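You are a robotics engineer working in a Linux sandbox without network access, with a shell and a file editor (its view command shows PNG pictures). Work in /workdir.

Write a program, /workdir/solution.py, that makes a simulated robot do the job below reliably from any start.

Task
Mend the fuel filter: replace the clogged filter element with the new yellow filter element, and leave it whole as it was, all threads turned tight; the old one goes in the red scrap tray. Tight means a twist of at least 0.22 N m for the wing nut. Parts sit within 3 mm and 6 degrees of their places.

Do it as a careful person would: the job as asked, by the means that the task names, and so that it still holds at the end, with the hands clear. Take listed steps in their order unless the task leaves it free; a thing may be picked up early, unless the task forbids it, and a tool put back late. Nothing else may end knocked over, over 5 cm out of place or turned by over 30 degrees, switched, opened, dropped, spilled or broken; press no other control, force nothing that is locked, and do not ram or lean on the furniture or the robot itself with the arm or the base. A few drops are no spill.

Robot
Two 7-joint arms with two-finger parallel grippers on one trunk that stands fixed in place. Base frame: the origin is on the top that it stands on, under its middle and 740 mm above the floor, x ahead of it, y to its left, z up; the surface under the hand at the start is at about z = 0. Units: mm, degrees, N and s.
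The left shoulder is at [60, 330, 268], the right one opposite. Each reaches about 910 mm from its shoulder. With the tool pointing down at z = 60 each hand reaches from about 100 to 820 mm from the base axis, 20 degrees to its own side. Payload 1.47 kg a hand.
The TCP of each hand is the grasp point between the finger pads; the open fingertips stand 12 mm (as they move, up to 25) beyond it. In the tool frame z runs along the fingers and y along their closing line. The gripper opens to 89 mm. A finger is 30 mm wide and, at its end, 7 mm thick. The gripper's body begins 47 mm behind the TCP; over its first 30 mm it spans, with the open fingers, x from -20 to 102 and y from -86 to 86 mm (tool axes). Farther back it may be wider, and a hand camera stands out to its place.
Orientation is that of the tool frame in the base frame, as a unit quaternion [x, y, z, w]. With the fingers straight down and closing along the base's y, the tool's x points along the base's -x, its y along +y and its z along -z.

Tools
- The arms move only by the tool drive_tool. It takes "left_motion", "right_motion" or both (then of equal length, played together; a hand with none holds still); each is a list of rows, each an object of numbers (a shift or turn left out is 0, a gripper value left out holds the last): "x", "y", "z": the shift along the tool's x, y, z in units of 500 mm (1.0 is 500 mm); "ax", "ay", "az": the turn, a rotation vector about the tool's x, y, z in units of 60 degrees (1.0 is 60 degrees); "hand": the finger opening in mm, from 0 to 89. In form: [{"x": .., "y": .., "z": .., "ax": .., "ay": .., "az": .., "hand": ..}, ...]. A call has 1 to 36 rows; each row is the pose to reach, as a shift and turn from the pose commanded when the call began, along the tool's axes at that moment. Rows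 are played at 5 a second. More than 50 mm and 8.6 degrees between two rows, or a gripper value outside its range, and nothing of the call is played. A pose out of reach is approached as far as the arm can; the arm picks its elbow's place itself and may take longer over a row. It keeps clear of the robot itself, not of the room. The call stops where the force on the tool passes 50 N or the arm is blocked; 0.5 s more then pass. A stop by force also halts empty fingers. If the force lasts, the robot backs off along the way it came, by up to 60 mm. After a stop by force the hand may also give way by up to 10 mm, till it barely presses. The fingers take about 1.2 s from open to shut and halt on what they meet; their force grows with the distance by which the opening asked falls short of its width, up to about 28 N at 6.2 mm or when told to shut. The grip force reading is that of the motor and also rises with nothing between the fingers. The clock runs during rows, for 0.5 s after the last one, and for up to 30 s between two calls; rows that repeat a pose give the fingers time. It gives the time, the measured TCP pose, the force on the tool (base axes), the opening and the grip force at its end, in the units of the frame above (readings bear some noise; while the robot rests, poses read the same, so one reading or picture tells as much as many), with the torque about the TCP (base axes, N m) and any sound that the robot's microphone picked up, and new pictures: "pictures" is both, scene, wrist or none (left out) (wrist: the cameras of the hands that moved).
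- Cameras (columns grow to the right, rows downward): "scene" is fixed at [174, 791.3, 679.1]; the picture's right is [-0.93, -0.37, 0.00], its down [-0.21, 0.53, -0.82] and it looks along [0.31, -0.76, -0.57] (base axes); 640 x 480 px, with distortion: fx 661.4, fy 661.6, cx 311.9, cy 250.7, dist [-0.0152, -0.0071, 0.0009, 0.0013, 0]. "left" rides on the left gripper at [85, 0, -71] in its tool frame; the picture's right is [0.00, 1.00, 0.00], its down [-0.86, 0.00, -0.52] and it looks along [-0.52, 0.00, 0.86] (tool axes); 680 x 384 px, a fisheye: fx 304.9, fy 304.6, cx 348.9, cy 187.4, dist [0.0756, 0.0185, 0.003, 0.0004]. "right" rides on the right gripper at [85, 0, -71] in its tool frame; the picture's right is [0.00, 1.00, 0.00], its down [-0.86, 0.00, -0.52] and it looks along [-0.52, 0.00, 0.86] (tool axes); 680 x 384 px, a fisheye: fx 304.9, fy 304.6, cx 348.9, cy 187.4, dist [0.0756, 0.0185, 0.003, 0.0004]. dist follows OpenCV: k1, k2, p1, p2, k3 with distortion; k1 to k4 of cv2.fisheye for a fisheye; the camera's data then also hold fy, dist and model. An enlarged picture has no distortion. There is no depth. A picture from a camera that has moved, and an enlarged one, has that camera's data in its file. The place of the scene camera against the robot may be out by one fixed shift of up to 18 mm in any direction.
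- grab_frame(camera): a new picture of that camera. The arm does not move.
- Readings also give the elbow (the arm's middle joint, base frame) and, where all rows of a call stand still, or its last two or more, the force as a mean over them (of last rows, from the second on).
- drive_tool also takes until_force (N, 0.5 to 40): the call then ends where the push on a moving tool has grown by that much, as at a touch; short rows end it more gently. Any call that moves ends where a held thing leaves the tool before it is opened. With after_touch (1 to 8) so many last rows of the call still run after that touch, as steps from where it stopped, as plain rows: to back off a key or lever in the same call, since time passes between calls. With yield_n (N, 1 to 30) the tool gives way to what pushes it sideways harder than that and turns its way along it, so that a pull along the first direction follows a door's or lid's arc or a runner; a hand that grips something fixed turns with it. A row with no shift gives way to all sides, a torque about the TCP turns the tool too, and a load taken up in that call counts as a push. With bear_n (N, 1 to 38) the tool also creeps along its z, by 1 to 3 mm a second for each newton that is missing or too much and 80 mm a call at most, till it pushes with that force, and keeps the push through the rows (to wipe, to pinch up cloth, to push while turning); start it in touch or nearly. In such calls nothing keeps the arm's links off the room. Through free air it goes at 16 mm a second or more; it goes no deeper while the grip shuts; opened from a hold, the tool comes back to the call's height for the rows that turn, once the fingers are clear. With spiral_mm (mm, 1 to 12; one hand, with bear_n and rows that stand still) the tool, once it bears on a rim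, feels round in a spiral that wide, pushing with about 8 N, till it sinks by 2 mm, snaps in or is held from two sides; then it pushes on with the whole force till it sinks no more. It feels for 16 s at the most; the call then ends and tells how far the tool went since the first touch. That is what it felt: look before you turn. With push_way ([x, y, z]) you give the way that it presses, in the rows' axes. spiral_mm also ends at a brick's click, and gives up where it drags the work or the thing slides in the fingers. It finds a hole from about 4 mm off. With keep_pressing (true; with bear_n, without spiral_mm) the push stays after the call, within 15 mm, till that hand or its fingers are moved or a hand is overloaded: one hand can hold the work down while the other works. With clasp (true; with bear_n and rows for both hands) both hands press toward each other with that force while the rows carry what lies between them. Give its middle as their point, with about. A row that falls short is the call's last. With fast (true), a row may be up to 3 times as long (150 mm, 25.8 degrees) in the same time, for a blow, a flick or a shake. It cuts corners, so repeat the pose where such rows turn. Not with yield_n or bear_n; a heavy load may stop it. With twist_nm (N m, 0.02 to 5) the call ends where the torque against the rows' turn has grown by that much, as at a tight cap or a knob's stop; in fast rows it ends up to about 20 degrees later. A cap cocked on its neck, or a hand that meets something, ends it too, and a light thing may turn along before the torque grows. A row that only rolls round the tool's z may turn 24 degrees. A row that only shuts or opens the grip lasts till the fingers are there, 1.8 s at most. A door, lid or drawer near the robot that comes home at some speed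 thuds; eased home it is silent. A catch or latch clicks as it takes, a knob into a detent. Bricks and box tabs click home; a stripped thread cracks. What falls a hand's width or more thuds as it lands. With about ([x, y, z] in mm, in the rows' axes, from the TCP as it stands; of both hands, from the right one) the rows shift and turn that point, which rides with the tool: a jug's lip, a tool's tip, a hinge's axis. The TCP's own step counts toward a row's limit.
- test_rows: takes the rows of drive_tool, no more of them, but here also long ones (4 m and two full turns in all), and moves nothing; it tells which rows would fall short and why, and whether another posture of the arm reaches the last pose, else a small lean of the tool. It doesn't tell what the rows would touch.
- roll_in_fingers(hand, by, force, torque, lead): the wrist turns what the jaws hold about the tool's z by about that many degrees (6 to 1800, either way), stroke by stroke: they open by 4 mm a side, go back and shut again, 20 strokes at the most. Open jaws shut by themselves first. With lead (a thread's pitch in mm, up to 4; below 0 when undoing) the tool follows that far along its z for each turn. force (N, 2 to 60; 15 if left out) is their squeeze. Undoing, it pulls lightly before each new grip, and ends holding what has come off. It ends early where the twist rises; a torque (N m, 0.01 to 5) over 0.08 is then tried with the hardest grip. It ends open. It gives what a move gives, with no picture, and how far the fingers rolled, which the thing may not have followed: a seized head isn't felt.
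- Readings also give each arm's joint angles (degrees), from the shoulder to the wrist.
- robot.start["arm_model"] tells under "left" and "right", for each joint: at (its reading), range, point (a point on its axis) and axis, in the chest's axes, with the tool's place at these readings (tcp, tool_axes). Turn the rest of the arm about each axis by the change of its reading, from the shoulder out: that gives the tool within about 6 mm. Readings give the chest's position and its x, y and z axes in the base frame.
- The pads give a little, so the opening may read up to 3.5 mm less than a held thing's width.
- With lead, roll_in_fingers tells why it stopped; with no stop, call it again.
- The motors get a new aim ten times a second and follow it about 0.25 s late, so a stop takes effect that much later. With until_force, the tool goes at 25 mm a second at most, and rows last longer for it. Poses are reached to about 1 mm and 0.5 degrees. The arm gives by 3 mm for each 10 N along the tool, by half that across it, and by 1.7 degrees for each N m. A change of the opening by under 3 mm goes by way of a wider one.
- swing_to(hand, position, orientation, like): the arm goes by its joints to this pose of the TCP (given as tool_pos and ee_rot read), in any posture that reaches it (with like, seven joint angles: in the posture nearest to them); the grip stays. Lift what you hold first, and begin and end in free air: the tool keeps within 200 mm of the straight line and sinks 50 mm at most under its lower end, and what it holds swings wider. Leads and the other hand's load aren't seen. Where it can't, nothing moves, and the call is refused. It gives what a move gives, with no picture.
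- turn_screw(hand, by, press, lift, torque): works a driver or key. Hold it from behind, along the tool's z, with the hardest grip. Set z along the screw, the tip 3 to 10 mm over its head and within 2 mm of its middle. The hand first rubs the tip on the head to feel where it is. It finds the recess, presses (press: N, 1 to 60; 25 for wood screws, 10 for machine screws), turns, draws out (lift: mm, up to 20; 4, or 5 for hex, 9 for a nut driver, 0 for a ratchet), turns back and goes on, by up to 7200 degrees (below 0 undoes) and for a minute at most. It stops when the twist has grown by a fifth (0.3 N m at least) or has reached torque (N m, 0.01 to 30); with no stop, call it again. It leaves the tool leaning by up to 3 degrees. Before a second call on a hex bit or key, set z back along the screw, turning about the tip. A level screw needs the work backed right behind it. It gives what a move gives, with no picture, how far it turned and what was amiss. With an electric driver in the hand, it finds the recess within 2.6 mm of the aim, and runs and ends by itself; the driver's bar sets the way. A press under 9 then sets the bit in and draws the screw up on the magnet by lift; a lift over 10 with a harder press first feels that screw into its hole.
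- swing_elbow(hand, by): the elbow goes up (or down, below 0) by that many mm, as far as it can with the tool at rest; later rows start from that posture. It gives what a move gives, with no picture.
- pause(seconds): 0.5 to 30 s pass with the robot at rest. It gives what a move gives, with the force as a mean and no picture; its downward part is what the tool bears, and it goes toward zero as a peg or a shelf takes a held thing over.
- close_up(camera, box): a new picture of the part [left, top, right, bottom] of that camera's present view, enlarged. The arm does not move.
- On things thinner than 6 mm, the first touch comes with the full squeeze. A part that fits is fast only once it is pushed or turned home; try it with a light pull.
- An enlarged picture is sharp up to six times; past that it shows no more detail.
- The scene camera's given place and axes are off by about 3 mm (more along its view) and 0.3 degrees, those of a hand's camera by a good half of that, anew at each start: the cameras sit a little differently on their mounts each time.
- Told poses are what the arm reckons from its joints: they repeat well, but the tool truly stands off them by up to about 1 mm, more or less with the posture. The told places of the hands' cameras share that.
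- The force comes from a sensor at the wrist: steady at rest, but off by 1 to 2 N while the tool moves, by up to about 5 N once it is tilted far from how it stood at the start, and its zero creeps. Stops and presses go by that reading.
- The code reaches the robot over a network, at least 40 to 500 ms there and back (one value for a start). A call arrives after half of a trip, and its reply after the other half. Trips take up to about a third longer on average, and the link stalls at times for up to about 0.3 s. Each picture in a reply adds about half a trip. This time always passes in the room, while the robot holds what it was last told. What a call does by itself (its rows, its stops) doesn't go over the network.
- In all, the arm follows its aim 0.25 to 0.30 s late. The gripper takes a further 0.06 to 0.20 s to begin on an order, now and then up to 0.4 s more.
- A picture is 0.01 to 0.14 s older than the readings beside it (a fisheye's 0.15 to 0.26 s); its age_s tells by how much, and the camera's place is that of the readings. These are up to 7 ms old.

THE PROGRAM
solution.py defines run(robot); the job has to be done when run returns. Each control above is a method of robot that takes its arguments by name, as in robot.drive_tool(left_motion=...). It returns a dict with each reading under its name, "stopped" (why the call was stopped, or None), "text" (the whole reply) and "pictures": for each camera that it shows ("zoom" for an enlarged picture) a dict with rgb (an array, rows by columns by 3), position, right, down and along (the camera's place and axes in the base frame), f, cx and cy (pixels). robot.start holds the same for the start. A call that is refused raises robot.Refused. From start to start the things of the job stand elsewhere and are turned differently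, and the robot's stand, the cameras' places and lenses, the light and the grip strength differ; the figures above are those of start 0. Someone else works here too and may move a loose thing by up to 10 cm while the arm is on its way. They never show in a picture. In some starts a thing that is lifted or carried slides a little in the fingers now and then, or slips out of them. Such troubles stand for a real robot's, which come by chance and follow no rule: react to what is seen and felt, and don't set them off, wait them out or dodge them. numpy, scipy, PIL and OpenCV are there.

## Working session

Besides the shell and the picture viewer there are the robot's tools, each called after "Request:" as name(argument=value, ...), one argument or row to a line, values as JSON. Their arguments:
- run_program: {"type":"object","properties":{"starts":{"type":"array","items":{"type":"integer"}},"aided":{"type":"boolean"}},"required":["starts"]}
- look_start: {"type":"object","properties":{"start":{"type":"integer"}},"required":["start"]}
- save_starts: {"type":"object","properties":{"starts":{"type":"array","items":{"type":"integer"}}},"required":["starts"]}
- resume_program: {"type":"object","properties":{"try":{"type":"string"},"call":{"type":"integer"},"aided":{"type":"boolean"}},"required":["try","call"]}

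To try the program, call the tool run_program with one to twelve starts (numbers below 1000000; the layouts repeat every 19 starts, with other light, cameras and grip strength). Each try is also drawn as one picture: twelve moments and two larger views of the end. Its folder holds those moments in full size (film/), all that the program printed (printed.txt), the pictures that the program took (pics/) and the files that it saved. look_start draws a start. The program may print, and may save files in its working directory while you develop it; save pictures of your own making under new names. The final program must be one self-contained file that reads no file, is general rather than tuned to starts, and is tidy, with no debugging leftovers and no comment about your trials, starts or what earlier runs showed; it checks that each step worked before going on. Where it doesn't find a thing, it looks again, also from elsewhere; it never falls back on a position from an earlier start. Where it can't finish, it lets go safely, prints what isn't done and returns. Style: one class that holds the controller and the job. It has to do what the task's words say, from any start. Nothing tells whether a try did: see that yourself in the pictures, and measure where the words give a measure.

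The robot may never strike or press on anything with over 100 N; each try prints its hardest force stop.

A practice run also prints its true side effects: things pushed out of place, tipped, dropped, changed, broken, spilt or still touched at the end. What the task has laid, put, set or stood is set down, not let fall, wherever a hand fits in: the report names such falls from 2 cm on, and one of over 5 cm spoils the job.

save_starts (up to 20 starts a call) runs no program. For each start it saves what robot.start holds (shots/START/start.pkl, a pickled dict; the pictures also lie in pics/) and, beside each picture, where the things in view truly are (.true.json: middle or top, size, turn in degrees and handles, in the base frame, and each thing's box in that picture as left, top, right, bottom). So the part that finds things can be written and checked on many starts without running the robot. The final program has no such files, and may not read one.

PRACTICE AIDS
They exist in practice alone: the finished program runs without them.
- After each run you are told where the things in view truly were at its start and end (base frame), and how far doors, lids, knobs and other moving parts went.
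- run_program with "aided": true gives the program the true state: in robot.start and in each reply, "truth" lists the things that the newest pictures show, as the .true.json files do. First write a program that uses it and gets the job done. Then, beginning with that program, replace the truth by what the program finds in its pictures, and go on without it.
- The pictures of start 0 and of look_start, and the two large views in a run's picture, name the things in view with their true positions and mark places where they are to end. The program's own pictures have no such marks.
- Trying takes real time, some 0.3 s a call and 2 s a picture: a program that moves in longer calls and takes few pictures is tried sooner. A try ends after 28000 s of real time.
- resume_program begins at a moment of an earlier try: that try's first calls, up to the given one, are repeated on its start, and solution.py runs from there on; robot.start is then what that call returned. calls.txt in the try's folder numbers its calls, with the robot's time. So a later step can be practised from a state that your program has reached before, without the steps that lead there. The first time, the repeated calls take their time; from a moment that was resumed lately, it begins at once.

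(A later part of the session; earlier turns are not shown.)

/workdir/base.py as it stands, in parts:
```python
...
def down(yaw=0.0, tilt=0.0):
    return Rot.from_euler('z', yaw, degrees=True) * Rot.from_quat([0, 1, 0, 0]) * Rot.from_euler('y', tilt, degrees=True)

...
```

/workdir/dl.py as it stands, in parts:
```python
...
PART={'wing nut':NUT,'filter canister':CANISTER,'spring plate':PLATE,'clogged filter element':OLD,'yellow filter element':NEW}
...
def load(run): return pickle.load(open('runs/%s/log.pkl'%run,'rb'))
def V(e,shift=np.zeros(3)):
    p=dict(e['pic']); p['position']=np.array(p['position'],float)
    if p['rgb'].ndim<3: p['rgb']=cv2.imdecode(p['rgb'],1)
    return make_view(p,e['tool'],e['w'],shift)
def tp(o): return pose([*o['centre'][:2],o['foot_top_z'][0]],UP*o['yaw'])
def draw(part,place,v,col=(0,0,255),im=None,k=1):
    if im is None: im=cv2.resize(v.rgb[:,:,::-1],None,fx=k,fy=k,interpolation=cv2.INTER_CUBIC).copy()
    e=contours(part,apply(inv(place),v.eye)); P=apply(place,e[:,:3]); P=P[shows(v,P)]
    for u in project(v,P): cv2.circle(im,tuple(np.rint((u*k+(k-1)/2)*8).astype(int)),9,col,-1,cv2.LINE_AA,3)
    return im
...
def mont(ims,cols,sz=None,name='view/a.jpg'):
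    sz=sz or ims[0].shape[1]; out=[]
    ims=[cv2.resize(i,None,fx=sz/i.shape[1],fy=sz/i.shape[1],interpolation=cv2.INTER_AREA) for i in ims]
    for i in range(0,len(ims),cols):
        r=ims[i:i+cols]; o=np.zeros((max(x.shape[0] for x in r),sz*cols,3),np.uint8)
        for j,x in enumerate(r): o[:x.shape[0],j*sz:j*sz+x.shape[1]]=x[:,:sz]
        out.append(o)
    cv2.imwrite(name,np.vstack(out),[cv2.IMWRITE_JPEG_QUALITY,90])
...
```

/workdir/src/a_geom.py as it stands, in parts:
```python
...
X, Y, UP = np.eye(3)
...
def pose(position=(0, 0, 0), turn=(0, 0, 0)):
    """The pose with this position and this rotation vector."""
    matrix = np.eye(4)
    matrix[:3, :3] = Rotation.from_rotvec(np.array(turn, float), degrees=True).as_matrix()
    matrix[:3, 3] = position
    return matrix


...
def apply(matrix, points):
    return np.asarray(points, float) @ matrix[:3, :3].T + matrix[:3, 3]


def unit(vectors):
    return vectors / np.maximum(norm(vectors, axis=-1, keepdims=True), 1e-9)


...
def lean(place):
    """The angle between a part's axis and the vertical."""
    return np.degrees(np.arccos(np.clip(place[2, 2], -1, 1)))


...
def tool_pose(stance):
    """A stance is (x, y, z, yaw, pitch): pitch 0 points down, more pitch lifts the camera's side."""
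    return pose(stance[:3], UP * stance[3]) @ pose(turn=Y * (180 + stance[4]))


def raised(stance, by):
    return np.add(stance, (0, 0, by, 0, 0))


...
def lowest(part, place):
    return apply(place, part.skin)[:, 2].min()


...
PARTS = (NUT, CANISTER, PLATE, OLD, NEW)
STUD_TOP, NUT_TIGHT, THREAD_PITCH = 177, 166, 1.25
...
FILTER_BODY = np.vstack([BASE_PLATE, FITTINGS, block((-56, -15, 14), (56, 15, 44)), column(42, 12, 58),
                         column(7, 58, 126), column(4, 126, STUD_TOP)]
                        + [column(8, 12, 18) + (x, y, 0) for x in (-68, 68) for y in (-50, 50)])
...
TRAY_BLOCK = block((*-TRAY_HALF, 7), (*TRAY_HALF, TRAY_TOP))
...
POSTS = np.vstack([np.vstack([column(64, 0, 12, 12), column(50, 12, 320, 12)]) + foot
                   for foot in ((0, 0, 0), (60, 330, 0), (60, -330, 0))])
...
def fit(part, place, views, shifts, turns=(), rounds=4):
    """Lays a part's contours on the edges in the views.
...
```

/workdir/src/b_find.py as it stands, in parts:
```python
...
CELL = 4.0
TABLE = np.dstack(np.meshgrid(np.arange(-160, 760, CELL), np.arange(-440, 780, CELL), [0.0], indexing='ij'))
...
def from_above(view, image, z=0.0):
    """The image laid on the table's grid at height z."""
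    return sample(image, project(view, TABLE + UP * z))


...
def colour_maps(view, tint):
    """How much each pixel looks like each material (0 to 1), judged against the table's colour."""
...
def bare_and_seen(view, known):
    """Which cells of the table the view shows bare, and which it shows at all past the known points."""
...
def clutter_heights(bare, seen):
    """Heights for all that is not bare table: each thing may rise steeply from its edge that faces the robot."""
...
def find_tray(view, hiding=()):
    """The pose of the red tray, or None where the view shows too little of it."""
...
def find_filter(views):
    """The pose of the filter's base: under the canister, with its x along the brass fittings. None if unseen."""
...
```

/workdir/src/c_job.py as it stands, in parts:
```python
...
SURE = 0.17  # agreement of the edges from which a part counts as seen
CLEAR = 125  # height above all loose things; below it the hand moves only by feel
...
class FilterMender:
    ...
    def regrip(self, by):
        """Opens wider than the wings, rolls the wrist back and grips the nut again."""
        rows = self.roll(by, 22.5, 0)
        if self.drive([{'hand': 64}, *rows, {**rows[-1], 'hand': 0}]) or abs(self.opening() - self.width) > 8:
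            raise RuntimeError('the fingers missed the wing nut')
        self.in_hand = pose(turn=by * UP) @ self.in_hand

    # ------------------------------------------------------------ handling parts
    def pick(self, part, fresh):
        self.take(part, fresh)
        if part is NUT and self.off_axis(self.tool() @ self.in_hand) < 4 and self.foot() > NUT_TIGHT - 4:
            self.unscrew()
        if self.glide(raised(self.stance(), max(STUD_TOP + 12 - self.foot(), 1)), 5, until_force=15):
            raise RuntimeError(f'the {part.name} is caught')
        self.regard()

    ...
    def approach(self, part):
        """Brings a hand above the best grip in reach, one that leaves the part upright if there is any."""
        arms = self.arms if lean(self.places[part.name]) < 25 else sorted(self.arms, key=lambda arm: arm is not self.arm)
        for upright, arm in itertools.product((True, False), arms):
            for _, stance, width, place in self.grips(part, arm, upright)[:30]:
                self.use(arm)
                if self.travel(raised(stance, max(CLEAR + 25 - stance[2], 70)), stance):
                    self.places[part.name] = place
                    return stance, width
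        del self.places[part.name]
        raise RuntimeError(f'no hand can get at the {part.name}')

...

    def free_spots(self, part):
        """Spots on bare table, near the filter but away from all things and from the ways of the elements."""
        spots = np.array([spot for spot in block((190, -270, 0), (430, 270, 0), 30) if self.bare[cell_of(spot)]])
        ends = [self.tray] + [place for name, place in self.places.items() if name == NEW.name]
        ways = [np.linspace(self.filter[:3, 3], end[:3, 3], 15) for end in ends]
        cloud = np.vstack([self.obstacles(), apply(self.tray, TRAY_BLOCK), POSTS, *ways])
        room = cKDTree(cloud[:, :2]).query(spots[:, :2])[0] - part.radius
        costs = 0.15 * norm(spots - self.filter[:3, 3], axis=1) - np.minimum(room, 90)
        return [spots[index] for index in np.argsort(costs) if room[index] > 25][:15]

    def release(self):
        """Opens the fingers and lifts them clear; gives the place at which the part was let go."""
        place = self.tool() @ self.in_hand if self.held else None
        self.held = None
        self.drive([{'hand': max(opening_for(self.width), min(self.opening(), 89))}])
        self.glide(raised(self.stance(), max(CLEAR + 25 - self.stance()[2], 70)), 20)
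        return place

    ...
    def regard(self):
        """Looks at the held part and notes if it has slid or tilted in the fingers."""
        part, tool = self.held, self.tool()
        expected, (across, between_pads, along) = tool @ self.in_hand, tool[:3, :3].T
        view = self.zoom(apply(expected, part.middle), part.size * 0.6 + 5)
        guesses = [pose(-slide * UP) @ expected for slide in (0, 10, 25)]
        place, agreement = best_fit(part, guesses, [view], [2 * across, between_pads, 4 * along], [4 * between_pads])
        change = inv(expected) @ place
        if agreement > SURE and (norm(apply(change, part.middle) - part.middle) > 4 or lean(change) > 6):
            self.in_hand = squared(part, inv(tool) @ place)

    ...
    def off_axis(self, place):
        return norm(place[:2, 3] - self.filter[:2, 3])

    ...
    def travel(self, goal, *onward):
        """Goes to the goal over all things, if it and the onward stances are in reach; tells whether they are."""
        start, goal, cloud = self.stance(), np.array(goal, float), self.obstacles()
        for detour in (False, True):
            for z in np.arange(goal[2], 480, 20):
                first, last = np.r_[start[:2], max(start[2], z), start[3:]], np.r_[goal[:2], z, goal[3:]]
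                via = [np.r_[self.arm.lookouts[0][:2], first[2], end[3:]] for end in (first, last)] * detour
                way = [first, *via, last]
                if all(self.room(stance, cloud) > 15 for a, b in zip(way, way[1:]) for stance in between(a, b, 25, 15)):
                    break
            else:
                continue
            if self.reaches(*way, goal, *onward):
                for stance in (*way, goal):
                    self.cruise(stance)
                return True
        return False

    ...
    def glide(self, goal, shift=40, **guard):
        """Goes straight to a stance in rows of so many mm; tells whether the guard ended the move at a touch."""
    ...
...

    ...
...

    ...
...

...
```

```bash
        """Rows that turn the tool about its z in steps of so many degrees while it sinks along it."""
        shares = np.linspace(0, 1, max(int(np.ceil(abs(by) / step)), 1) + 1)[1:]
        return [{'az': float(share * by / 60), 'z': float(share * sink / 500)} for share in shares]

    def drive(self, rows, **options):
        """Plays rows and keeps reckoning of the commanded pose; gives the reason for a stop, or None."""
        arm, last = self.arm, rows[-1]
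        self.reading = self.robot.drive_tool(**{f'{arm.name}_motion': rows}, **options)
        shift, turn = np.reshape([last.get(key, 0) for key in ('x', 'y', 'z', 'ax', 'ay', 'az')], (2, 3))
        arm.aim = arm.aim @ pose(500 * shift, 60 * turn)
        if self.reading['stopped'] or 'bear_n' in options or norm((arm.aim - self.tool())[:3, 3]) > 5:
            arm.aim = self.tool()
        arm.yaw -= 30 * turn[2]  # half the roll tells which way round a half turn went
        arm.yaw = self.stance()[3]
        return self.reading['stopped']

    def pause(self):
        self.reading = self.robot.pause(seconds=0.5)

    # ------------------------------------------------------------ readings

    def read(self, name):
        return self.reading[f'{self.arm.name}_{name}']

    def tool(self):
        return pose(self.read('tool_pos'), Rotation.from_quat(self.read('ee_rot')).as_rotvec(degrees=True))

    def stance(self):
        aim, yaw = self.arm.aim, self.arm.yaw
        return np.r_[aim[:3, 3], yaw + wrap(heading(aim[:, 1]) - 90 - yaw), np.degrees(np.arctan2(aim[2, 0], -aim[2, 2]))]

    def opening(self):
        return self.read('gripper_width')

    def holding(self):
        return self.held is not None and self.opening() > 0.8

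    def foot(self):
        """The height of the held part's lowest point."""
        return lowest(self.held, self.tool() @ self.in_hand)

    def twist(self):
        """The torque against clockwise turning, as a mean of some readings at rest."""
        torques = []
        for _ in range(3):
            self.pause()
            torques.append(self.read('wrist_torque')[2])
        return np.mean(torques)


def run(robot):
    FilterMender(robot).run()
EOF
cat > dev_wrap.py <<'EOF'


import pickle, time, traceback
NAMES={'wing nut':'wing nut','canister':'filter canister','spring plate':'spring plate','clogged element':'clogged filter element','new element':'yellow filter element'}
class Spy:
    def __init__(s,robot): s.r=robot; s.start=robot.start; s.Refused=robot.Refused; s.truth={}; s.n={}; s.note(robot.start); s.pic=None
    def note(s,r):
        for o in r.get('truth') or (): s.truth[o['name']]=o
    def __getattr__(s,k):
        f=getattr(s.r,k)
        def g(**a):
            s.n[k]=s.n.get(k,0)+1
            r=f(**a); s.note(r); return r
        return g
class Dev(FilterMender):
    log=[]
    def say(s,*a): print('[%d|%d]'%(s.reading['time'],sum(s.robot.n.values())),*a)
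    def tr(s,part):
        o=s.robot.truth.get(NAMES[part.name]); return o and (o['centre'],o['foot_top_z'][0],o['tilt'])
    def pl(s,part,P): return None if P is None else (apply(P,part.middle).round(1).tolist(),round(lowest(part,P),1),round(lean(P)))
    def view_of(s,p):
        v=super().view_of(p); q=dict(p); q['rgb']=cv2.imencode('.jpg',p['rgb'],[cv2.IMWRITE_JPEG_QUALITY,95,cv2.IMWRITE_JPEG_SAMPLING_FACTOR,cv2.IMWRITE_JPEG_SAMPLING_FACTOR_444])[1]
        s.log.append(dict(tag=[f.name for f in traceback.extract_stack()][-3],pic=q,truth=dict(s.robot.truth),hand=s.arm.name,tool=s.tool(),w=s.opening(),shift=s.arm.shift,tint=s.arm.tint,time=s.reading['time'],places=dict(s.places),held=s.held and s.held.name,in_hand=s.in_hand)); return v
    def calibrate(s):
        super().calibrate(); s.say('filter',s.filter[:2,3].round(1),round(heading(s.filter[:,0])),'shift',s.arm.shift.round(1),'tray',s.tray[:2,3].round(),'new',s.pl(NEW,s.places.get(NEW.name)),s.tr(NEW))
    def approach(s,part):
        st,w=super().approach(part); s.say('grip',part.name,s.arm.name,st.round().tolist(),w); return st,w
    def bring_over(s,spots):
        st=super().bring_over(spots); s.say('  over',st.round().tolist()); return st
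    def regard(s):
        a=s.in_hand; super().regard()
        if s.in_hand is not a: s.say('  slid',(s.in_hand-a)[:3,3].round(1),'pitch',round(upright_pitch(s.in_hand)),s.pl(s.held,s.tool()@s.in_hand),s.tr(s.held))
    def examine(s,part,point):
        P=super().examine(part,point); s.say('  examine',s.arm.name,point.round().tolist(),s.pl(part,P),s.tr(part)); return P
    def drive(s,rows,**k):
        r=super().drive(rows,**k)
        if 'bear_n' in k: s.say('  spiral',r and r[:20],'foot',round(s.foot(),1),((s.tool()@s.in_hand)[:2,3]-s.filter[:2,3]).round(1))
        elif r and ('until_force' not in k or 'asked' not in r): s.say('  stop',r[:60],s.stance().round(),s.opening())
        elif r and s.held: s.say('  touch foot',round(s.foot(),1),np.round(s.read('ft_force')).tolist())
        return r
    def twist(s):
        t=super().twist()
        if abs(t)>0.08: s.say('  twist',round(t,2),'yaw',round(s.stance()[3],1),'foot',round(s.foot(),1))
        return t
    def check_seat(s,part,h):
        try: super().check_seat(part,h)
        finally: s.say('  seat',part.name,s.tr(part))
def run(robot):
    d=Dev(Spy(robot)); t0=time.process_time()
    try: d.run()
    except Exception: traceback.print_exc()
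    d.say(d.robot.n,'cpu',round(time.process_time()-t0)); pickle.dump(d.log,open('log.pkl','wb'))
EOF
cat > mk.sh <<'EOF'
#!/bin/sh
# mk.sh: final;  mk.sh a.py b.py: final + dev files
cat src/a_geom.py src/b_find.py src/c_job.py "$@" > solution.py && python3 -m py_compile solution.py
EOF
./mk.sh dev_wrap.py; python3 -m pyflakes solution.py 2>&1 | head; wc -l src/*.py
```

```text
python3.13: No module named pyflakes
  364 src/a_geom.py
  246 src/b_find.py
  657 src/c_job.py
 1267 total
```

```bash
cd /workdir && python3 - <<'EOF'
s=open('src/c_job.py').read()
s=s.replace("        self.in_hand = pose(turn=by * UP) @ self.in_hand\n","")
open('src/c_job.py','w').write(s)
EOF
./mk.sh dev_wrap.py
```

```text
(no output)
```

Request:
run_program(
  starts=[0],
  aided=true,
)

```text
start 0: the program ran to its end; ended at 485 s after 255 calls; force stops 0; side effects: none; picture: runs/015_start0/film.png
truly, at the start (base frame, mm): yellow filter element middle [472.0, 209.0, 36.0], turned 177.0 degrees; filter canister middle [305.0, 180.0, 108.0], turned -90.0 degrees; wing nut middle [305.0, 180.0, 177.0], turned -90.0 degrees; red scrap tray top [305.0, -105.0, 4.0], turned -90.0 degrees; scrap tray middle [305.0, -105.0, 18.0], turned -90.0 degrees
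truly, at the end (base frame, mm): yellow filter element middle [431.0, 246.0, 36.0], turned 136.0 degrees; spring plate middle [192.0, 31.0, 9.0], turned -90.0 degrees; filter canister middle [429.0, 120.0, 58.0], turned -90.0 degrees; wing nut middle [433.0, 30.0, 11.0], turned -1.0 degrees; clogged filter element middle [304.0, -105.0, 40.0], turned -90.0 degrees; red scrap tray top [305.0, -105.0, 4.0], turned -90.0 degrees; leaflet middle [654.0, 190.0, 133.0], turned -90.0 degrees; scrap tray middle [305.0, -105.0, 18.0], turned -90.0 degrees
[44|32] filter [305.2 180.3] -93 shift [-1.5 -0.8  2.3] tray [ 304. -106.] new ([473.2, 213.0, 36.0], np.float64(0.0), 0) ([472.0, 209.0, 36.0], 0.0, 0)
[46|34] grip wing nut right [305.0, 180.0, 193.0, -90.0, 0.0] 19
[157|64]   touch foot 173.3 [0.0, 0.0, -0.0]
[172|71]   slid [ 1.5  0.  -3.8] pitch 0 ([304.3, 180.5, 203.7], np.float64(193.0), 0) ([307.0, 181.0, 200.0], 189.0, 1)
[177|74]   over [432.0, 30.0, 26.0, 0.0, 0.0]
[187|78]   touch foot 3.8 [-0.0, -0.0, 0.0]
[197|85] grip canister right [305.0, 180.0, 138.0, 0.0, 0.0] 72
[224|99]   over [430.0, 120.0, 88.0, 0.0, -0.0]
[228|102]   stop stopped in row 1 (right hand): the held thing left the tool; [430. 119. 213.   0.   0.] 0.0
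Trying again: the canister slipped out of the fingers.
[248|118]   examine right [436.0, 116.0, 46.0] ([428.3, 118.5, 58.8], np.float64(0.4), 1) ([429.0, 118.0, 58.0], 0.0, 0)
[256|120] grip canister right [428.0, 118.0, 88.0, 0.0, 0.0] 72
[280|132]   over [430.0, 120.0, 88.0, 0.0, 0.0]
[291|136]   touch foot 0.4 [0.0, -1.0, -2.0]
[300|143] grip spring plate right [305.0, 180.0, 160.0, 0.0, 0.0] 20
[322|156]   over [190.0, 30.0, 31.0, 0.0, 0.0]
[324|158]   slid [ 1.9  0.  -3.7] pitch 1 ([188.0, 30.7, 136.4], np.float64(128.2), 1) ([190.0, 31.0, 134.0], 125.0, 0)
[326|160]   over [192.0, 30.0, 27.0, 0.0, 1.0]
[337|164]   touch foot 3.4 [-1.0, -0.0, -0.0]
[347|171] grip clogged element right [305.0, 180.0, 133.0, 0.0, 0.0] 56
[379|190]   over [304.0, -106.0, 79.0, 0.0, 0.0]
[390|194]   touch foot 3.8 [-0.0, -1.0, 1.0]
[399|200] grip new element right [473.0, 213.0, 75.0, 15.0, 0.0] 56
Trying again: the right arm has no way to [306.0, 180.0, 277.0].
[429|217]   over [430.0, 240.0, 75.0, -30.0, 0.0]
[440|221]   touch foot -0.2 [-0.0, 0.0, 0.0]
[452|229] grip new element right [430.0, 241.0, 75.0, 30.0, 0.0] 56
[466|236]   stop stopped in row 13 (right hand): the held thing left the tool [430. 240. 127.  30.   0.] 0.0
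Trying again: the new element slipped out of the fingers.
Gave up: the right arm has no way to [300, -300, 400]. Not done: fit the new element; fit the spring plate; fit the canister; screw the wing nut on tight; see that the clogged element is still in the tray.
[483|255] {'swing_to': 2, 'pause': 42, 'grab_frame': 4, 'test_rows': 40, 'drive_tool': 133, 'close_up': 34} cpu 16
```

```bash
cd /workdir && ls runs/015_start0 | head; sed -n '205,216p;236,256p' runs/015_start0/calls.txt | cut -c1-330
```

```text
calls.txt
film
film.png
log.pkl
pics
printed.txt
solution.py
205 408.1 s drive_tool
206 410.4 s drive_tool
207 415.7 s drive_tool
208 420.0 s drive_tool
209 421.5 s pause
210 421.9 s close_up
211 422.7 s test_rows
212 423.2 s test_rows
213 424.7 s pause
214 426.1 s pause
215 426.5 s close_up
216 427.3 s test_rows
236 466.9 s drive_tool
237 468.3 s pause
238 470.7 s drive_tool
239 472.4 s drive_tool
240 473.9 s drive_tool
241 474.4 s test_rows
242 474.8 s test_rows
243 475.3 s test_rows
244 475.8 s test_rows
245 476.4 s test_rows
246 476.9 s test_rows
247 477.3 s test_rows
248 477.8 s test_rows
249 478.2 s test_rows
250 478.7 s test_rows
251 480.1 s pause
252 481.2 s drive_tool
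253 483.8 s drive_tool
254 484.3 s test_rows
255 484.7 s test_rows
```

View /workdir/runs/015_start0/film.png

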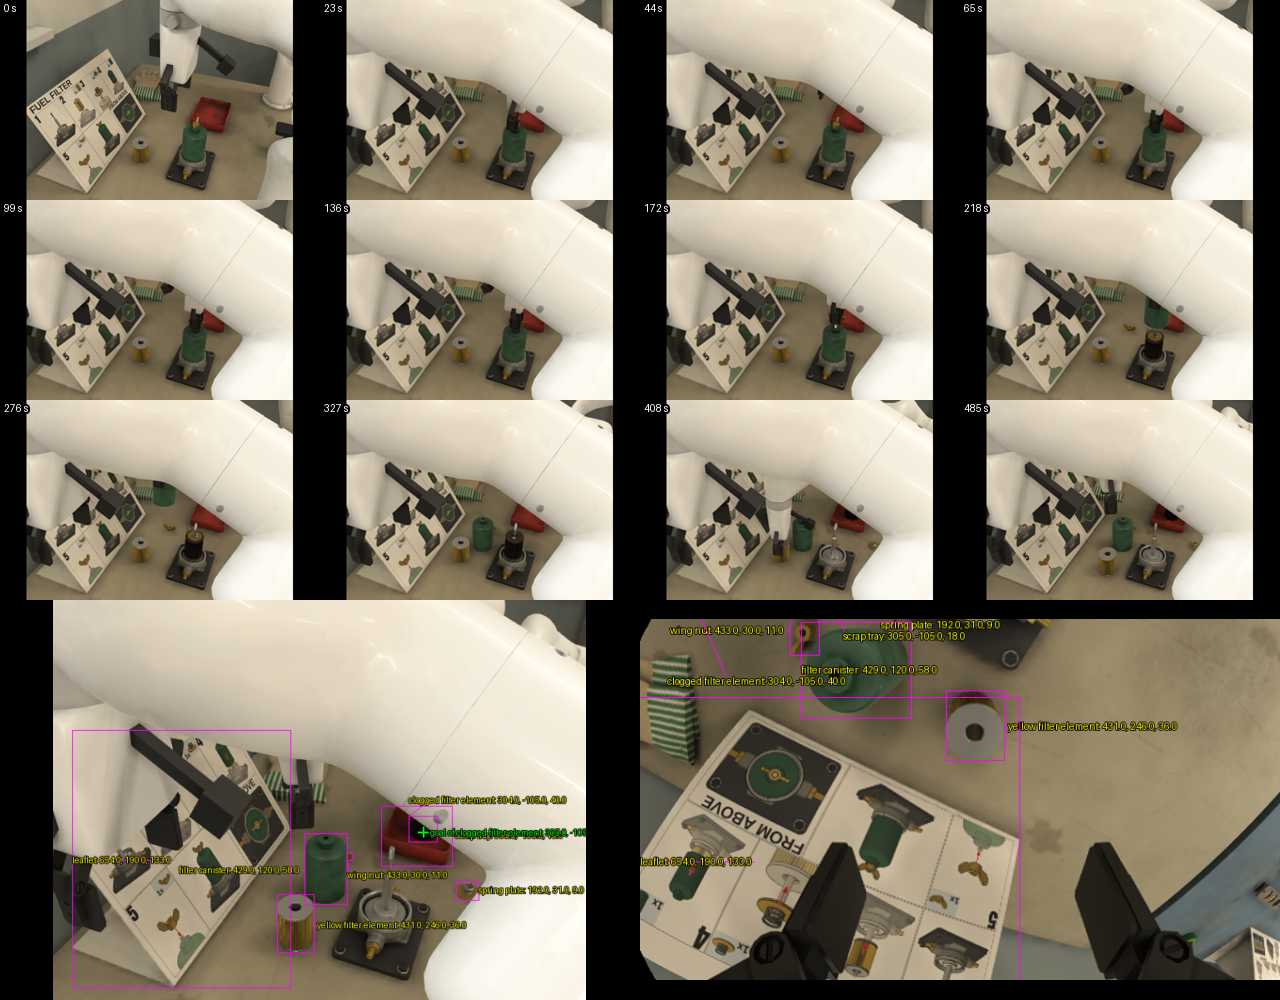

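```bash
cd /workdir && python3 - <<'EOF'
s=open('src/c_job.py').read()
def rep(a,b):
    global s
    assert s.count(a)==1,(s.count(a),a)
    s=s.replace(a,b)
rep("""            for z in np.arange(goal[2], 480, 20):
                first, last = np.r_[start[:2], max(start[2], z), start[3:]], np.r_[goal[:2], z, goal[3:]]
                via = [np.r_[self.arm.lookouts[0][:2], first[2], end[3:]] for end in (first, last)] * detour
""","""            for z in np.arange(max(min(start[2], goal[2]), CLEAR + 25), 480, 20):
                first, last = (raised(end, max(z - end[2], 0)) for end in (start, goal))
                via = [np.r_[self.arm.lookouts[0][:2], z, end[3:]] for end in (first, last)] * detour
""")
rep("""        if self.glide(raised(self.stance(), max(STUD_TOP + 12 - self.foot(), 1)), 5, until_force=15):
""","""        if self.glide(self.lifted(self.stance(), self.foot()), 5, until_force=15):
""")
rep("""                if self.travel(raised(stance, max(CLEAR + 25 - stance[2], 70)), stance):
""","""                if self.travel(self.above(stance), stance, self.lifted(stance, lowest(part, place))):
""")
rep("""        self.glide(raised(self.stance(), max(CLEAR + 25 - self.stance()[2], 70)), 20)
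""","""        self.glide(self.above(self.stance()), 20)
""")
rep("""    def free_spots(self, part):""","""    def lifted(self, stance, foot):
        \"\"\"The stance at which a part gripped with its foot at this height is clear of the stud or of loose things.\"\"\"
        clear = STUD_TOP + 12 if self.off_axis(tool_pose(stance)) < 70 else CLEAR
        return raised(stance, max(clear - foot, 5))

    @staticmethod
    def above(stance):
        return raised(stance, max(CLEAR + 25 - stance[2], 70))

    def free_spots(self, part):""")
rep("""        change = inv(expected) @ place
        if agreement > SURE and (norm(apply(change, part.middle) - part.middle) > 4 or lean(change) > 6):
""","""        # One view leaves the distance along its ray in doubt; within that doubt a part is taken to slide straight down.
        ray = unit(apply(place, part.middle) - view.eye)
        aside = (apply(place, part.middle) - apply(expected, part.middle))[:2]
        place = pose(ray * np.clip(-aside @ ray[:2] / (ray[:2] @ ray[:2] + 1e-3), -6, 6)) @ place
        change = inv(expected) @ place
        if agreement > SURE and (norm(apply(change, part.middle) - part.middle) > 2.5 or lean(change) > 6):
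""")
open('src/c_job.py','w').write(s)
EOF
./mk.sh dev_wrap.py
```

```text
(no output)
```

Request:
run_program(
  starts=[0,10],
  aided=true,
)

```text
start 0: the program ran to its end; ended at 1089 s after 595 calls; force stops 0; side effects: none; picture: runs/016_start0/film.png
truly, at the start (base frame, mm): yellow filter element middle [472.0, 209.0, 36.0], turned 177.0 degrees; filter canister middle [305.0, 180.0, 108.0], turned -90.0 degrees; wing nut middle [305.0, 180.0, 177.0], turned -90.0 degrees; red scrap tray top [305.0, -105.0, 4.0], turned -90.0 degrees; scrap tray middle [305.0, -105.0, 18.0], turned -90.0 degrees
truly, at the end (base frame, mm): yellow filter element middle [305.0, 180.0, 94.0], turned 106.0 degrees; spring plate middle [305.0, 181.0, 139.0], turned -93.0 degrees; filter canister middle [190.0, 60.0, 58.0], turned -90.0 degrees; wing nut middle [431.0, 61.0, 11.0], turned 1.0 degrees; clogged filter element middle [305.0, -106.0, 40.0], turned -87.0 degrees; red scrap tray top [305.0, -105.0, 4.0], turned -90.0 degrees; scrap tray middle [305.0, -105.0, 18.0], turned -90.0 degrees
   examine right [305.0, 180.0, 147.0] ([302.9, 180.5, 140.3], np.float64(132.0), 1) ([304.0, 180.0, 139.0], 130.0, 0)
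[811|427] grip spring plate right [303.0, 181.0, 162.0, 0.0, 0.0] 20
[838|442]   touch foot 132.4 [-0.0, -1.0, 1.0]
[843|446]   seat spring plate ([305.0, 181.0, 139.0], 130.0, 0)
Trying again: the spring plate does not sit in its place.
[856|456]   examine right [305.0, 180.0, 147.0] ([303.8, 180.7, 140.2], np.float64(132.0), 1) ([305.0, 181.0, 139.0], 130.0, 0)
[862|458] grip spring plate right [304.0, 181.0, 162.0, 0.0, 0.0] 20
[888|473]   touch foot 131.8 [-0.0, -1.0, 0.0]
[893|477]   seat spring plate ([304.0, 181.0, 139.0], 130.0, 0)
Trying again: the spring plate does not sit in its place.
[906|487]   examine right [305.0, 180.0, 147.0] ([303.2, 180.6, 140.0], np.float64(131.8), 1) ([304.0, 181.0, 139.0], 130.0, 0)
[912|489] grip spring plate right [303.0, 181.0, 162.0, 0.0, 0.0] 20
[939|504]   touch foot 132.4 [-1.0, -0.0, 1.0]
[943|508]   seat spring plate ([305.0, 181.0, 139.0], 130.0, 0)
Trying again: the spring plate does not sit in its place.
[957|518]   examine right [305.0, 180.0, 147.0] ([303.7, 180.7, 139.8], np.float64(131.6), 1) ([305.0, 181.0, 139.0], 130.0, 0)
[962|520] grip spring plate right [304.0, 181.0, 162.0, 0.0, 0.0] 20
[976|527]   stop stopped in row 12 (right hand): the held thing left the tool [305. 180. 214.   0.  -0.] 0.0
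Trying again: the spring plate slipped out of the fingers.
[993|539]   examine right [305.0, 180.0, 147.0] ([303.7, 179.8, 140.3], np.float64(132.1), 1) ([305.0, 180.0, 139.0], 130.0, 0)
[998|541] grip spring plate right [304.0, 180.0, 162.0, 0.0, 0.0] 20
[1025|556]   touch foot 132.3 [-0.0, -0.0, 0.0]
[1030|560]   seat spring plate ([305.0, 181.0, 139.0], 130.0, 0)
Trying again: the spring plate does not sit in its place.
[1043|570]   examine right [305.0, 180.0, 147.0] ([303.6, 180.5, 139.8], np.float64(131.5), 1) ([305.0, 181.0, 139.0], 130.0, 0)
[1049|572] grip spring plate right [304.0, 181.0, 162.0, 0.0, 0.0] 20
[1075|587]   touch foot 132.0 [-0.0, -0.0, 1.0]
[1080|591]   seat spring plate ([305.0, 181.0, 139.0], 130.0, 0)
Trying again: the spring plate does not sit in its place.
Gave up: the spring plate could not be brought to its place. Not done: fit the spring plate; fit the canister; screw the wing nut on tight; see that the clogged element is still in the tray.
[1088|595] {'swing_to': 2, 'pause': 117, 'grab_frame': 5, 'test_rows': 80, 'drive_tool': 293, 'close_up': 98} cpu 61

start 10: the program ran to its end; ended at 705 s after 394 calls; force stops 0; side effects: none; picture: runs/016_start10/film.png
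truly, at the start (base frame, mm): yellow filter element middle [291.0, 302.0, 36.0], turned 160.0 degrees; filter canister middle [305.0, 130.0, 108.0], turned -90.0 degrees; wing nut middle [305.0, 130.0, 177.0], turned -90.0 degrees; red scrap tray top [305.0, -155.0, 4.0], turned -90.0 degrees; leaflet middle [541.0, 380.0, 133.0], turned -71.0 degrees
truly, at the end (base frame, mm): yellow filter element middle [306.0, 130.0, 94.0], turned 160.0 degrees; filter canister middle [305.0, 130.0, 108.0], turned -76.0 degrees; wing nut middle [305.0, 130.0, 177.0], turned -28.0 degrees; clogged filter element middle [306.0, -156.0, 40.0], turned -90.0 degrees; red scrap tray top [305.0, -155.0, 4.0], turned -90.0 degrees; leaflet middle [541.0, 380.0, 133.0], turned -71.0 degrees; scrap tray middle [305.0, -155.0, 18.0], turned -90.0 degrees
[37|32] filter [305.2 130.2] -90 shift [-2.7 -0.1  2.6] tray [ 303. -157.] new ([288.1, 302.5, 36.0], np.float64(0.0), 0) ([291.0, 302.0, 36.0], 0.0, 0)
[39|34] grip wing nut right [305.0, 130.0, 193.0, -90.0, 0.0] 19
[154|73]   over [430.0, -0.0, 27.0, 0.0, 0.0]
[163|77]   touch foot -0.7 [0.0, 0.0, 0.0]
[170|83] grip canister right [305.0, 130.0, 138.0, 0.0, 0.0] 72
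[193|101]   over [190.0, 270.0, 88.0, 30.0, 0.0]
[203|105]   touch foot 0.1 [0.0, 0.0, -2.0]
[209|111] grip spring plate right [305.0, 130.0, 160.0, 0.0, 0.0] 20
[227|124]   over [189.0, -0.0, 29.0, 0.0, -0.0]
[236|128]   touch foot -0.1 [0.0, 0.0, 0.0]
[244|135] grip clogged element right [305.0, 130.0, 133.0, 0.0, 0.0] 56
[270|154]   over [306.0, -156.0, 79.0, 0.0, 0.0]
[280|158]   touch foot 3.6 [0.0, 0.0, 0.0]
[290|166] grip new element right [288.0, 303.0, 75.0, 0.0, 0.0] 56
[323|185]   touch foot 58.1 [-0.0, -0.0, 0.0]
[327|189]   seat new element ([306.0, 130.0, 94.0], 58.0, 0)
[330|192] grip spring plate right [190.0, -0.0, 30.0, 0.0, 0.0] 20
[360|210]   touch foot 129.9 [-0.0, 0.0, 1.0]
[364|214]   seat spring plate ([305.0, 131.0, 139.0], 130.0, 0)
[366|218] grip canister right [190.0, 270.0, 88.0, 15.0, 0.0] 72
[400|237]   touch foot 49.9 [-0.0, 0.0, -2.0]
[404|241]   seat canister ([305.0, 130.0, 108.0], 50.0, 0)
[407|243] grip wing nut right [431.0, 0.0, 27.0, -0.0, 0.0] 19
[435|261]   touch foot 173.5 [0.0, 0.0, 1.0]
[440|262]   spiral stopped in row 2 (ri foot 172.9 [0.3 0. ]
[444|266]   seat wing nut ([305.0, 130.0, 185.0], 174.0, 0)
[446|268] grip wing nut right [305.0, 130.0, 201.0, -1.0, 0.0] 19
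[649|338]   stop stopped in row 8 (right hand): the torque grew by the amount [305. 130. 194. -34.   0.] 17.5
[669|357]   twist 0.13 yaw -42.3 foot 166.8
[673|361]   twist 0.17 yaw -44.3 foot 166.8
[677|365]   twist 0.22 yaw -46.3 foot 166.7
[682|369]   twist 0.21 yaw -48.3 foot 166.7
[686|373]   twist 0.29 yaw -50.3 foot 166.6
[690|377]   twist 0.36 yaw -52.3 foot 166.6
[694|381]   seat wing nut ([305.0, 130.0, 177.0], 166.0, 0)
The filter is mended.
[704|394] {'swing_to': 2, 'pause': 114, 'grab_frame': 4, 'test_rows': 36, 'drive_tool': 197, 'close_up': 41} cpu 15
```

```bash
cd /workdir && head -60 runs/016_start0/printed.txt | cut -c1-170 && cat >> dl.py <<'EOF'
def VV(e):
    v=V(e,e['shift']); v.colours=colour_maps(v,e['tint']); return v
BY={p.name:p for p in PARTS}
EOF
cat > t10.py <<'EOF'
exec(open('dl.py').read())
L=load('016_start0'); ims=[]
for e in L:
    if e['tag']=='check_seat' and len(ims)<8:
        name='spring plate' if 'new element' in e['places'] else 'yellow filter element'; part=PART[name]; v=VV(e)
        G=pose([305.2,180.3,part.seat]); Q,q=fit(part,G,[v],[X,Y,3*UP]); Q2,q2=fit(part,G,[v],[2*X,2*Y])
        print(name,(Q-G)[:3,3].round(1),round(q,2),(Q2-G)[:3,3].round(1),round(q2,2),e['truth'][name]['centre'],e['shift'].round(1)); ims+=[draw(part,Q,v),draw(part,Q2,v)]
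mont(ims,4,480)
EOF
rm -f view/a.jpg; python3 t10.py
```

```text
[44|32] filter [305.1 180.3] -87 shift [-0.7 -0.9  0.7] tray [ 304. -104.] new ([473.1, 213.3, 36.0], np.float64(0.0), 0) ([472.0, 209.0, 36.0], 0.0, 0)
[46|34] grip wing nut right [305.0, 180.0, 193.0, -90.0, 0.0] 19
[167|69]   slid [ 0.1  0.  -2.5] pitch 0 ([305.4, 179.9, 201.8], np.float64(191.1), 1) ([305.0, 180.0, 200.0], 189.0, 0)
[173|73]   over [430.0, 60.0, 26.0, 0.0, -0.0]
[184|77]   touch foot 2.2 [-0.0, -0.0, 0.0]
[193|83] grip canister right [305.0, 180.0, 138.0, 0.0, 0.0] 72
[219|97]   over [190.0, 60.0, 88.0, 0.0, 0.0]
[230|101]   touch foot 2.0 [-0.0, -0.0, -3.0]
[246|114]   examine right [190.0, 60.0, 60.0] ([190.0, 59.7, 59.5], np.float64(0.4), 2) ([190.0, 60.0, 58.0], 0.0, 0)
[253|116] grip spring plate right [305.0, 180.0, 160.0, 0.0, 0.0] 20
[271|127]   stop stopped in row 1 (right hand): the held thing left the tool; [305. 180. 219.   0.  -0.] 0.0
Trying again: the spring plate slipped out of the fingers.
[288|139]   examine right [305.0, 180.0, 147.0] ([303.9, 180.3, 139.5], np.float64(131.3), 1) ([305.0, 180.0, 139.0], 130.0, 0)
[293|141] grip spring plate right [304.0, 180.0, 162.0, 0.0, 0.0] 20
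[314|154]   over [190.0, 180.0, 30.0, 0.0, 0.0]
[325|158]   touch foot 1.5 [-0.0, -0.0, 0.0]
[334|164] grip clogged element right [305.0, 180.0, 133.0, 0.0, 0.0] 56
[366|183]   over [304.0, -106.0, 79.0, 0.0, 0.0]
[377|187]   touch foot 4.7 [-0.0, -0.0, 1.0]
[388|193] grip new element right [473.0, 213.0, 75.0, 0.0, 0.0] 56
[408|203]   slid [-0.   0.  -3.2] pitch 0 ([471.5, 208.7, 163.3], np.float64(127.3), 0) ([473.0, 209.0, 160.0], 124.0, 0)
[413|206]   stop stopped in row 5 (right hand): the held thing left the tool; [306. 179. 272.  -0.   0.] 0.0
Trying again: the new element slipped out of the fingers.
[430|218]   examine right [305.0, 180.0, 112.0] None ([400.0, 158.0, 36.0], 0.0, 0)
[446|230]   examine right [384.0, 176.0, 30.0] ([399.8, 158.1, 33.4], np.float64(-2.6), 0) ([400.0, 158.0, 36.0], 0.0, 0)
[451|232] grip new element right [400.0, 158.0, 75.0, 15.0, 0.0] 56
[465|239]   stop stopped in row 10 (right hand): the held thing left the tool [399. 158. 113.  15.  -0.] 0.0
Trying again: the new element slipped out of the fingers.
[498|262]   examine right [612.0, 56.0, 30.0] None ([397.0, 157.0, 36.0], 0.0, 0)
[511|270]   examine right [372.0, 148.0, 30.0] ([398.0, 157.3, 38.1], np.float64(1.5), 1) ([397.0, 157.0, 36.0], 0.0, 0)
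[520|272] grip new element right [398.0, 157.0, 75.0, 15.0, 0.0] 56
[559|290]   touch foot 64.1 [-0.0, -0.0, 0.0]
[576|291]   spiral None foot 63.4 [-0.9 -0.1]
[584|292]   spiral stopped in row 2 (ri foot 63.2 [-0.9 -0.1]
[589|293]   spiral stopped in row 2 (ri foot 63.4 [-0.9 -0.8]
[594|297]   seat new element ([305.0, 180.0, 94.0], 58.0, 0)
[597|299] grip spring plate right [189.0, 180.0, 30.0, 0.0, 0.0] 20
[619|310]   slid [ 0.  0. -3.] pitch 0 ([188.3, 179.9, 135.8], np.float64(127.8), 0) ([190.0, 180.0, 134.0], 125.0, 0)
[628|317]   touch foot 179.2 [-0.0, -0.0, -0.0]
[638|318]   spiral stopped in row 2 (ri foot 132.3 [-1.  -1.3]
[643|322]   seat spring plate ([305.0, 179.0, 139.0], 130.0, 0)
Trying again: the spring plate does not sit in its place.
[656|332]   examine right [305.0, 180.0, 147.0] ([303.5, 178.7, 140.6], np.float64(132.4), 1) ([305.0, 179.0, 139.0], 130.0, 0)
[661|334] grip spring plate right [303.0, 179.0, 163.0, 0.0, 0.0] 20
[688|349]   touch foot 132.6 [-1.0, -0.0, 0.0]
[692|353]   seat spring plate ([305.0, 181.0, 139.0], 130.0, 0)
Trying again: the spring plate does not sit in its place.
[705|363]   examine right [305.0, 180.0, 147.0] ([304.1, 180.5, 140.3], np.float64(132.0), 1) ([305.0, 181.0, 139.0], 130.0, 0)
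[711|365] grip spring plate right [304.0, 181.0, 162.0, 0.0, 0.0] 20
[738|380]   touch foot 132.4 [-0.0, -0.0, 0.0]
[743|384]   seat spring plate ([305.0, 180.0, 139.0], 130.0, 0)
Trying again: the spring plate does not sit in its place.
[756|394]   examine right [305.0, 180.0, 147.0] ([303.5, 180.1, 139.8], np.float64(131.6), 1) ([305.0, 180.0, 139.0], 130.0, 0)
[761|396] grip spring plate right [303.0, 180.0, 162.0, 0.0, 0.0] 20
[788|411]   touch foot 131.8 [-0.0, -1.0, 1.0]
[792|415]   seat spring plate ([304.0, 180.0, 139.0], 130.0, 0)
Trying again: the spring plate does not sit in its place.
[805|425]   examine right [305.0, 180.0, 147.0] ([302.9, 180.5, 140.3], np.float64(132.0), 1) ([304.0, 180.0, 139.0], 130.0, 0)
[811|427] grip spring plate right [303.0, 181.0, 162.0, 0.0, 0.0] 20
[838|442]   touch foot 132.4 [-0.0, -1.0, 1.0]
yellow filter element [-2.5 -0.3  3. ] 0.48 [-1.8 -0.2  0. ] 0.36 [305.0, 180.0, 94.0] [-0.7 -0.9  0.7]
spring plate [-3.  -0.8  5.1] 0.36 [-0.2 -1.2  0. ] 0.18 [305.0, 179.0, 139.0] [-0.7 -0.9  0.7]
spring plate [-2.8  0.8  5.3] 0.36 [0.2 0.2 0. ] 0.17 [305.0, 181.0, 139.0] [-0.7 -0.9  0.7]
spring plate [-3.5  0.1  5.2] 0.36 [-0.7 -0.3  0. ] 0.17 [305.0, 180.0, 139.0] [-0.7 -0.9  0.7]
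```

```bash
cd /workdir && cat > t11.py <<'EOF'
exec(open('dl.py').read())
for r in ['015_start0','016_start0','016_start10']:
    L=load(r); out=[]
    for e in L:
        if e['tag']=='calibrate': name='wing nut'
        elif e['tag']=='regard': name={'canister':'filter canister','clogged element':'clogged filter element','new element':'yellow filter element'}.get(e['held'],e['held'])
        else: continue
        o=e['truth'][name]; part=PART[name]; v=V(e); P=tp(o); ray=apply(P,part.middle)-v.eye; d=norm(ray)
        Q,q=fit(part,P,[v],[2*v.axes[0],2*v.axes[1],4*ray/d],[3*UP]*bool(part.wing)); s=(Q-P)[:3,3]
        out.append('%s d%d %.1f(%.1f,%.1f)'%(name.split()[-1][:3],d,s@ray/d,s@v.axes[0],s@v.axes[1]))
    print(r,L[-1]['shift'].round(1),' | '.join(out[:16]))
    p=L[2]['pic']; print({k:v for k,v in p.items() if k in('f','cx','cy','fy')}, {k:v for k,v in L[1]['pic'].items() if k in('f','cx','cy','fy','dist')})
EOF
python3 t11.py
```

```text
015_start0 [-1.5 -0.8  2.3] nut d185 -6.8(1.1,0.3) | nut d129 -6.5(1.3,0.1) | nut d129 -7.7(1.0,-0.3) | nut d129 -6.3(0.9,-0.0) | nut d185 -6.7(0.6,0.1) | nut d184 -8.4(1.2,0.1) | nut d122 -8.0(0.8,-0.3) | nut d121 -6.3(1.7,0.1) | can d131 -5.4(0.8,-0.1) | can d241 -4.8(0.9,-0.3) | can d131 -5.8(1.2,-0.3) | can d131 -6.1(1.6,-0.2) | pla d126 -6.9(1.8,-0.8) | pla d126 -6.9(1.1,-0.1) | pla d126 -6.8(1.7,-0.3) | ele d139 -5.4(1.2,-0.0)
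{'f': 1522.0, 'cx': 344.6, 'cy': 425.8} {'f': 304.9, 'cx': 348.9, 'cy': 187.4, 'fy': 304.6, 'dist': array([0.0756, 0.0185, 0.003 , 0.0004])}
016_start0 [-0.7 -0.9  0.7] nut d184 -6.8(1.2,0.3) | nut d129 -6.5(1.0,-0.1) | nut d129 -7.5(0.9,-0.6) | nut d129 -6.5(0.7,-0.0) | nut d185 -6.7(0.9,0.2) | nut d184 -7.8(1.2,0.0) | nut d121 -6.4(1.5,0.2) | nut d121 -7.1(1.5,0.0) | can d132 -6.3(1.0,-0.3) | can d133 -5.7(1.1,-0.6) | pla d174 -7.0(1.1,0.0) | pla d126 -6.3(1.4,0.3) | pla d127 -7.0(1.5,-0.2) | ele d138 -4.7(1.1,0.2) | ele d139 -4.5(1.5,0.2) | ele d139 -5.4(0.9,0.0)
{'f': 1511.4, 'cx': 336.8, 'cy': 425.3} {'f': 304.9, 'cx': 348.9, 'cy': 187.4, 'fy': 304.6, 'dist': array([0.0756, 0.0185, 0.003 , 0.0004])}
016_start10 [-2.7 -0.1  2.6] nut d187 -3.5(0.4,-0.9) | nut d130 -3.4(0.2,-0.9) | nut d129 -4.3(0.3,-1.2) | nut d129 -3.4(0.1,-1.2) | nut d185 -4.2(-0.2,-1.1) | nut d185 -4.4(0.3,-0.9) | nut d121 -3.4(0.1,-0.7) | nut d121 -4.1(-0.1,-1.0) | can d131 -2.3(-0.2,-1.1) | can d132 -2.8(0.1,-0.8) | pla d125 -3.0(0.4,-1.0) | pla d124 -2.6(-0.2,-0.5) | ele d137 -1.3(0.8,-0.6) | ele d138 -1.0(0.8,-0.0) | ele d138 -1.8(0.1,-0.6) | ele d138 -2.0(0.7,-1.0)
{'f': 1532.8, 'cx': 352.5, 'cy': 445.3} {'f': 304.9, 'cx': 348.9, 'cy': 187.4, 'fy': 304.6, 'dist': array([0.0756, 0.0185, 0.003 , 0.0004])}
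```

```bash
cd /workdir && cat > t12.py <<'EOF'
exec(open('dl.py').read())
ims=[]
for r in sys.argv[1:]:
    L=load(r); vs=[VV(e) for e in L[:2]]; T={}
    for e in L: T={**e['truth'],**T}
    base=find_filter(vs); known=[apply(base,FILTER_BODY),POSTS]+[apply(P,BY[n].skin) for n,P in L[2]['places'].items()]
    tray=find_tray(vs[1],np.vstack(known)); known=np.vstack(known+[apply(tray,TRAY_BLOCK)])
    bs=[bare_and_seen(v,known) for v in vs]; bare,seen=np.any(bs,axis=0); H=clutter_heights(bare,seen)
    o=T['leaflet']; P=apply(pose([*o['centre'][:2],0],UP*o['yaw']),np.array([[1,1,0],[1,-1,0],[-1,-1,0],[-1,1,0]])*np.array(o['size'])/2)
    for v,(b,s) in zip(vs,bs):
        im=from_above(v,v.rgb)[:,:,::-1].copy(); im[s&~b]=im[s&~b]//2+np.uint8([0,0,120]); im[~s]//=3; ims.append(im)
    im=from_above(vs[1],vs[1].rgb)[:,:,::-1].copy(); im[H>0]=im[H>0]//2; im[...,2]+=(H*0.45).astype(np.uint8); ims.append(im)
    for im in ims[-3:]: cv2.polylines(im,[((P[:,:2]-TABLE[0,0,:2])/CELL)[:,::-1].astype(np.int32)],True,(0,255,255),1)
mont(ims,3,600)
EOF
rm -f view/a.jpg; python3 t12.py 016_start0 016_start10
```

```text
(no output)
```

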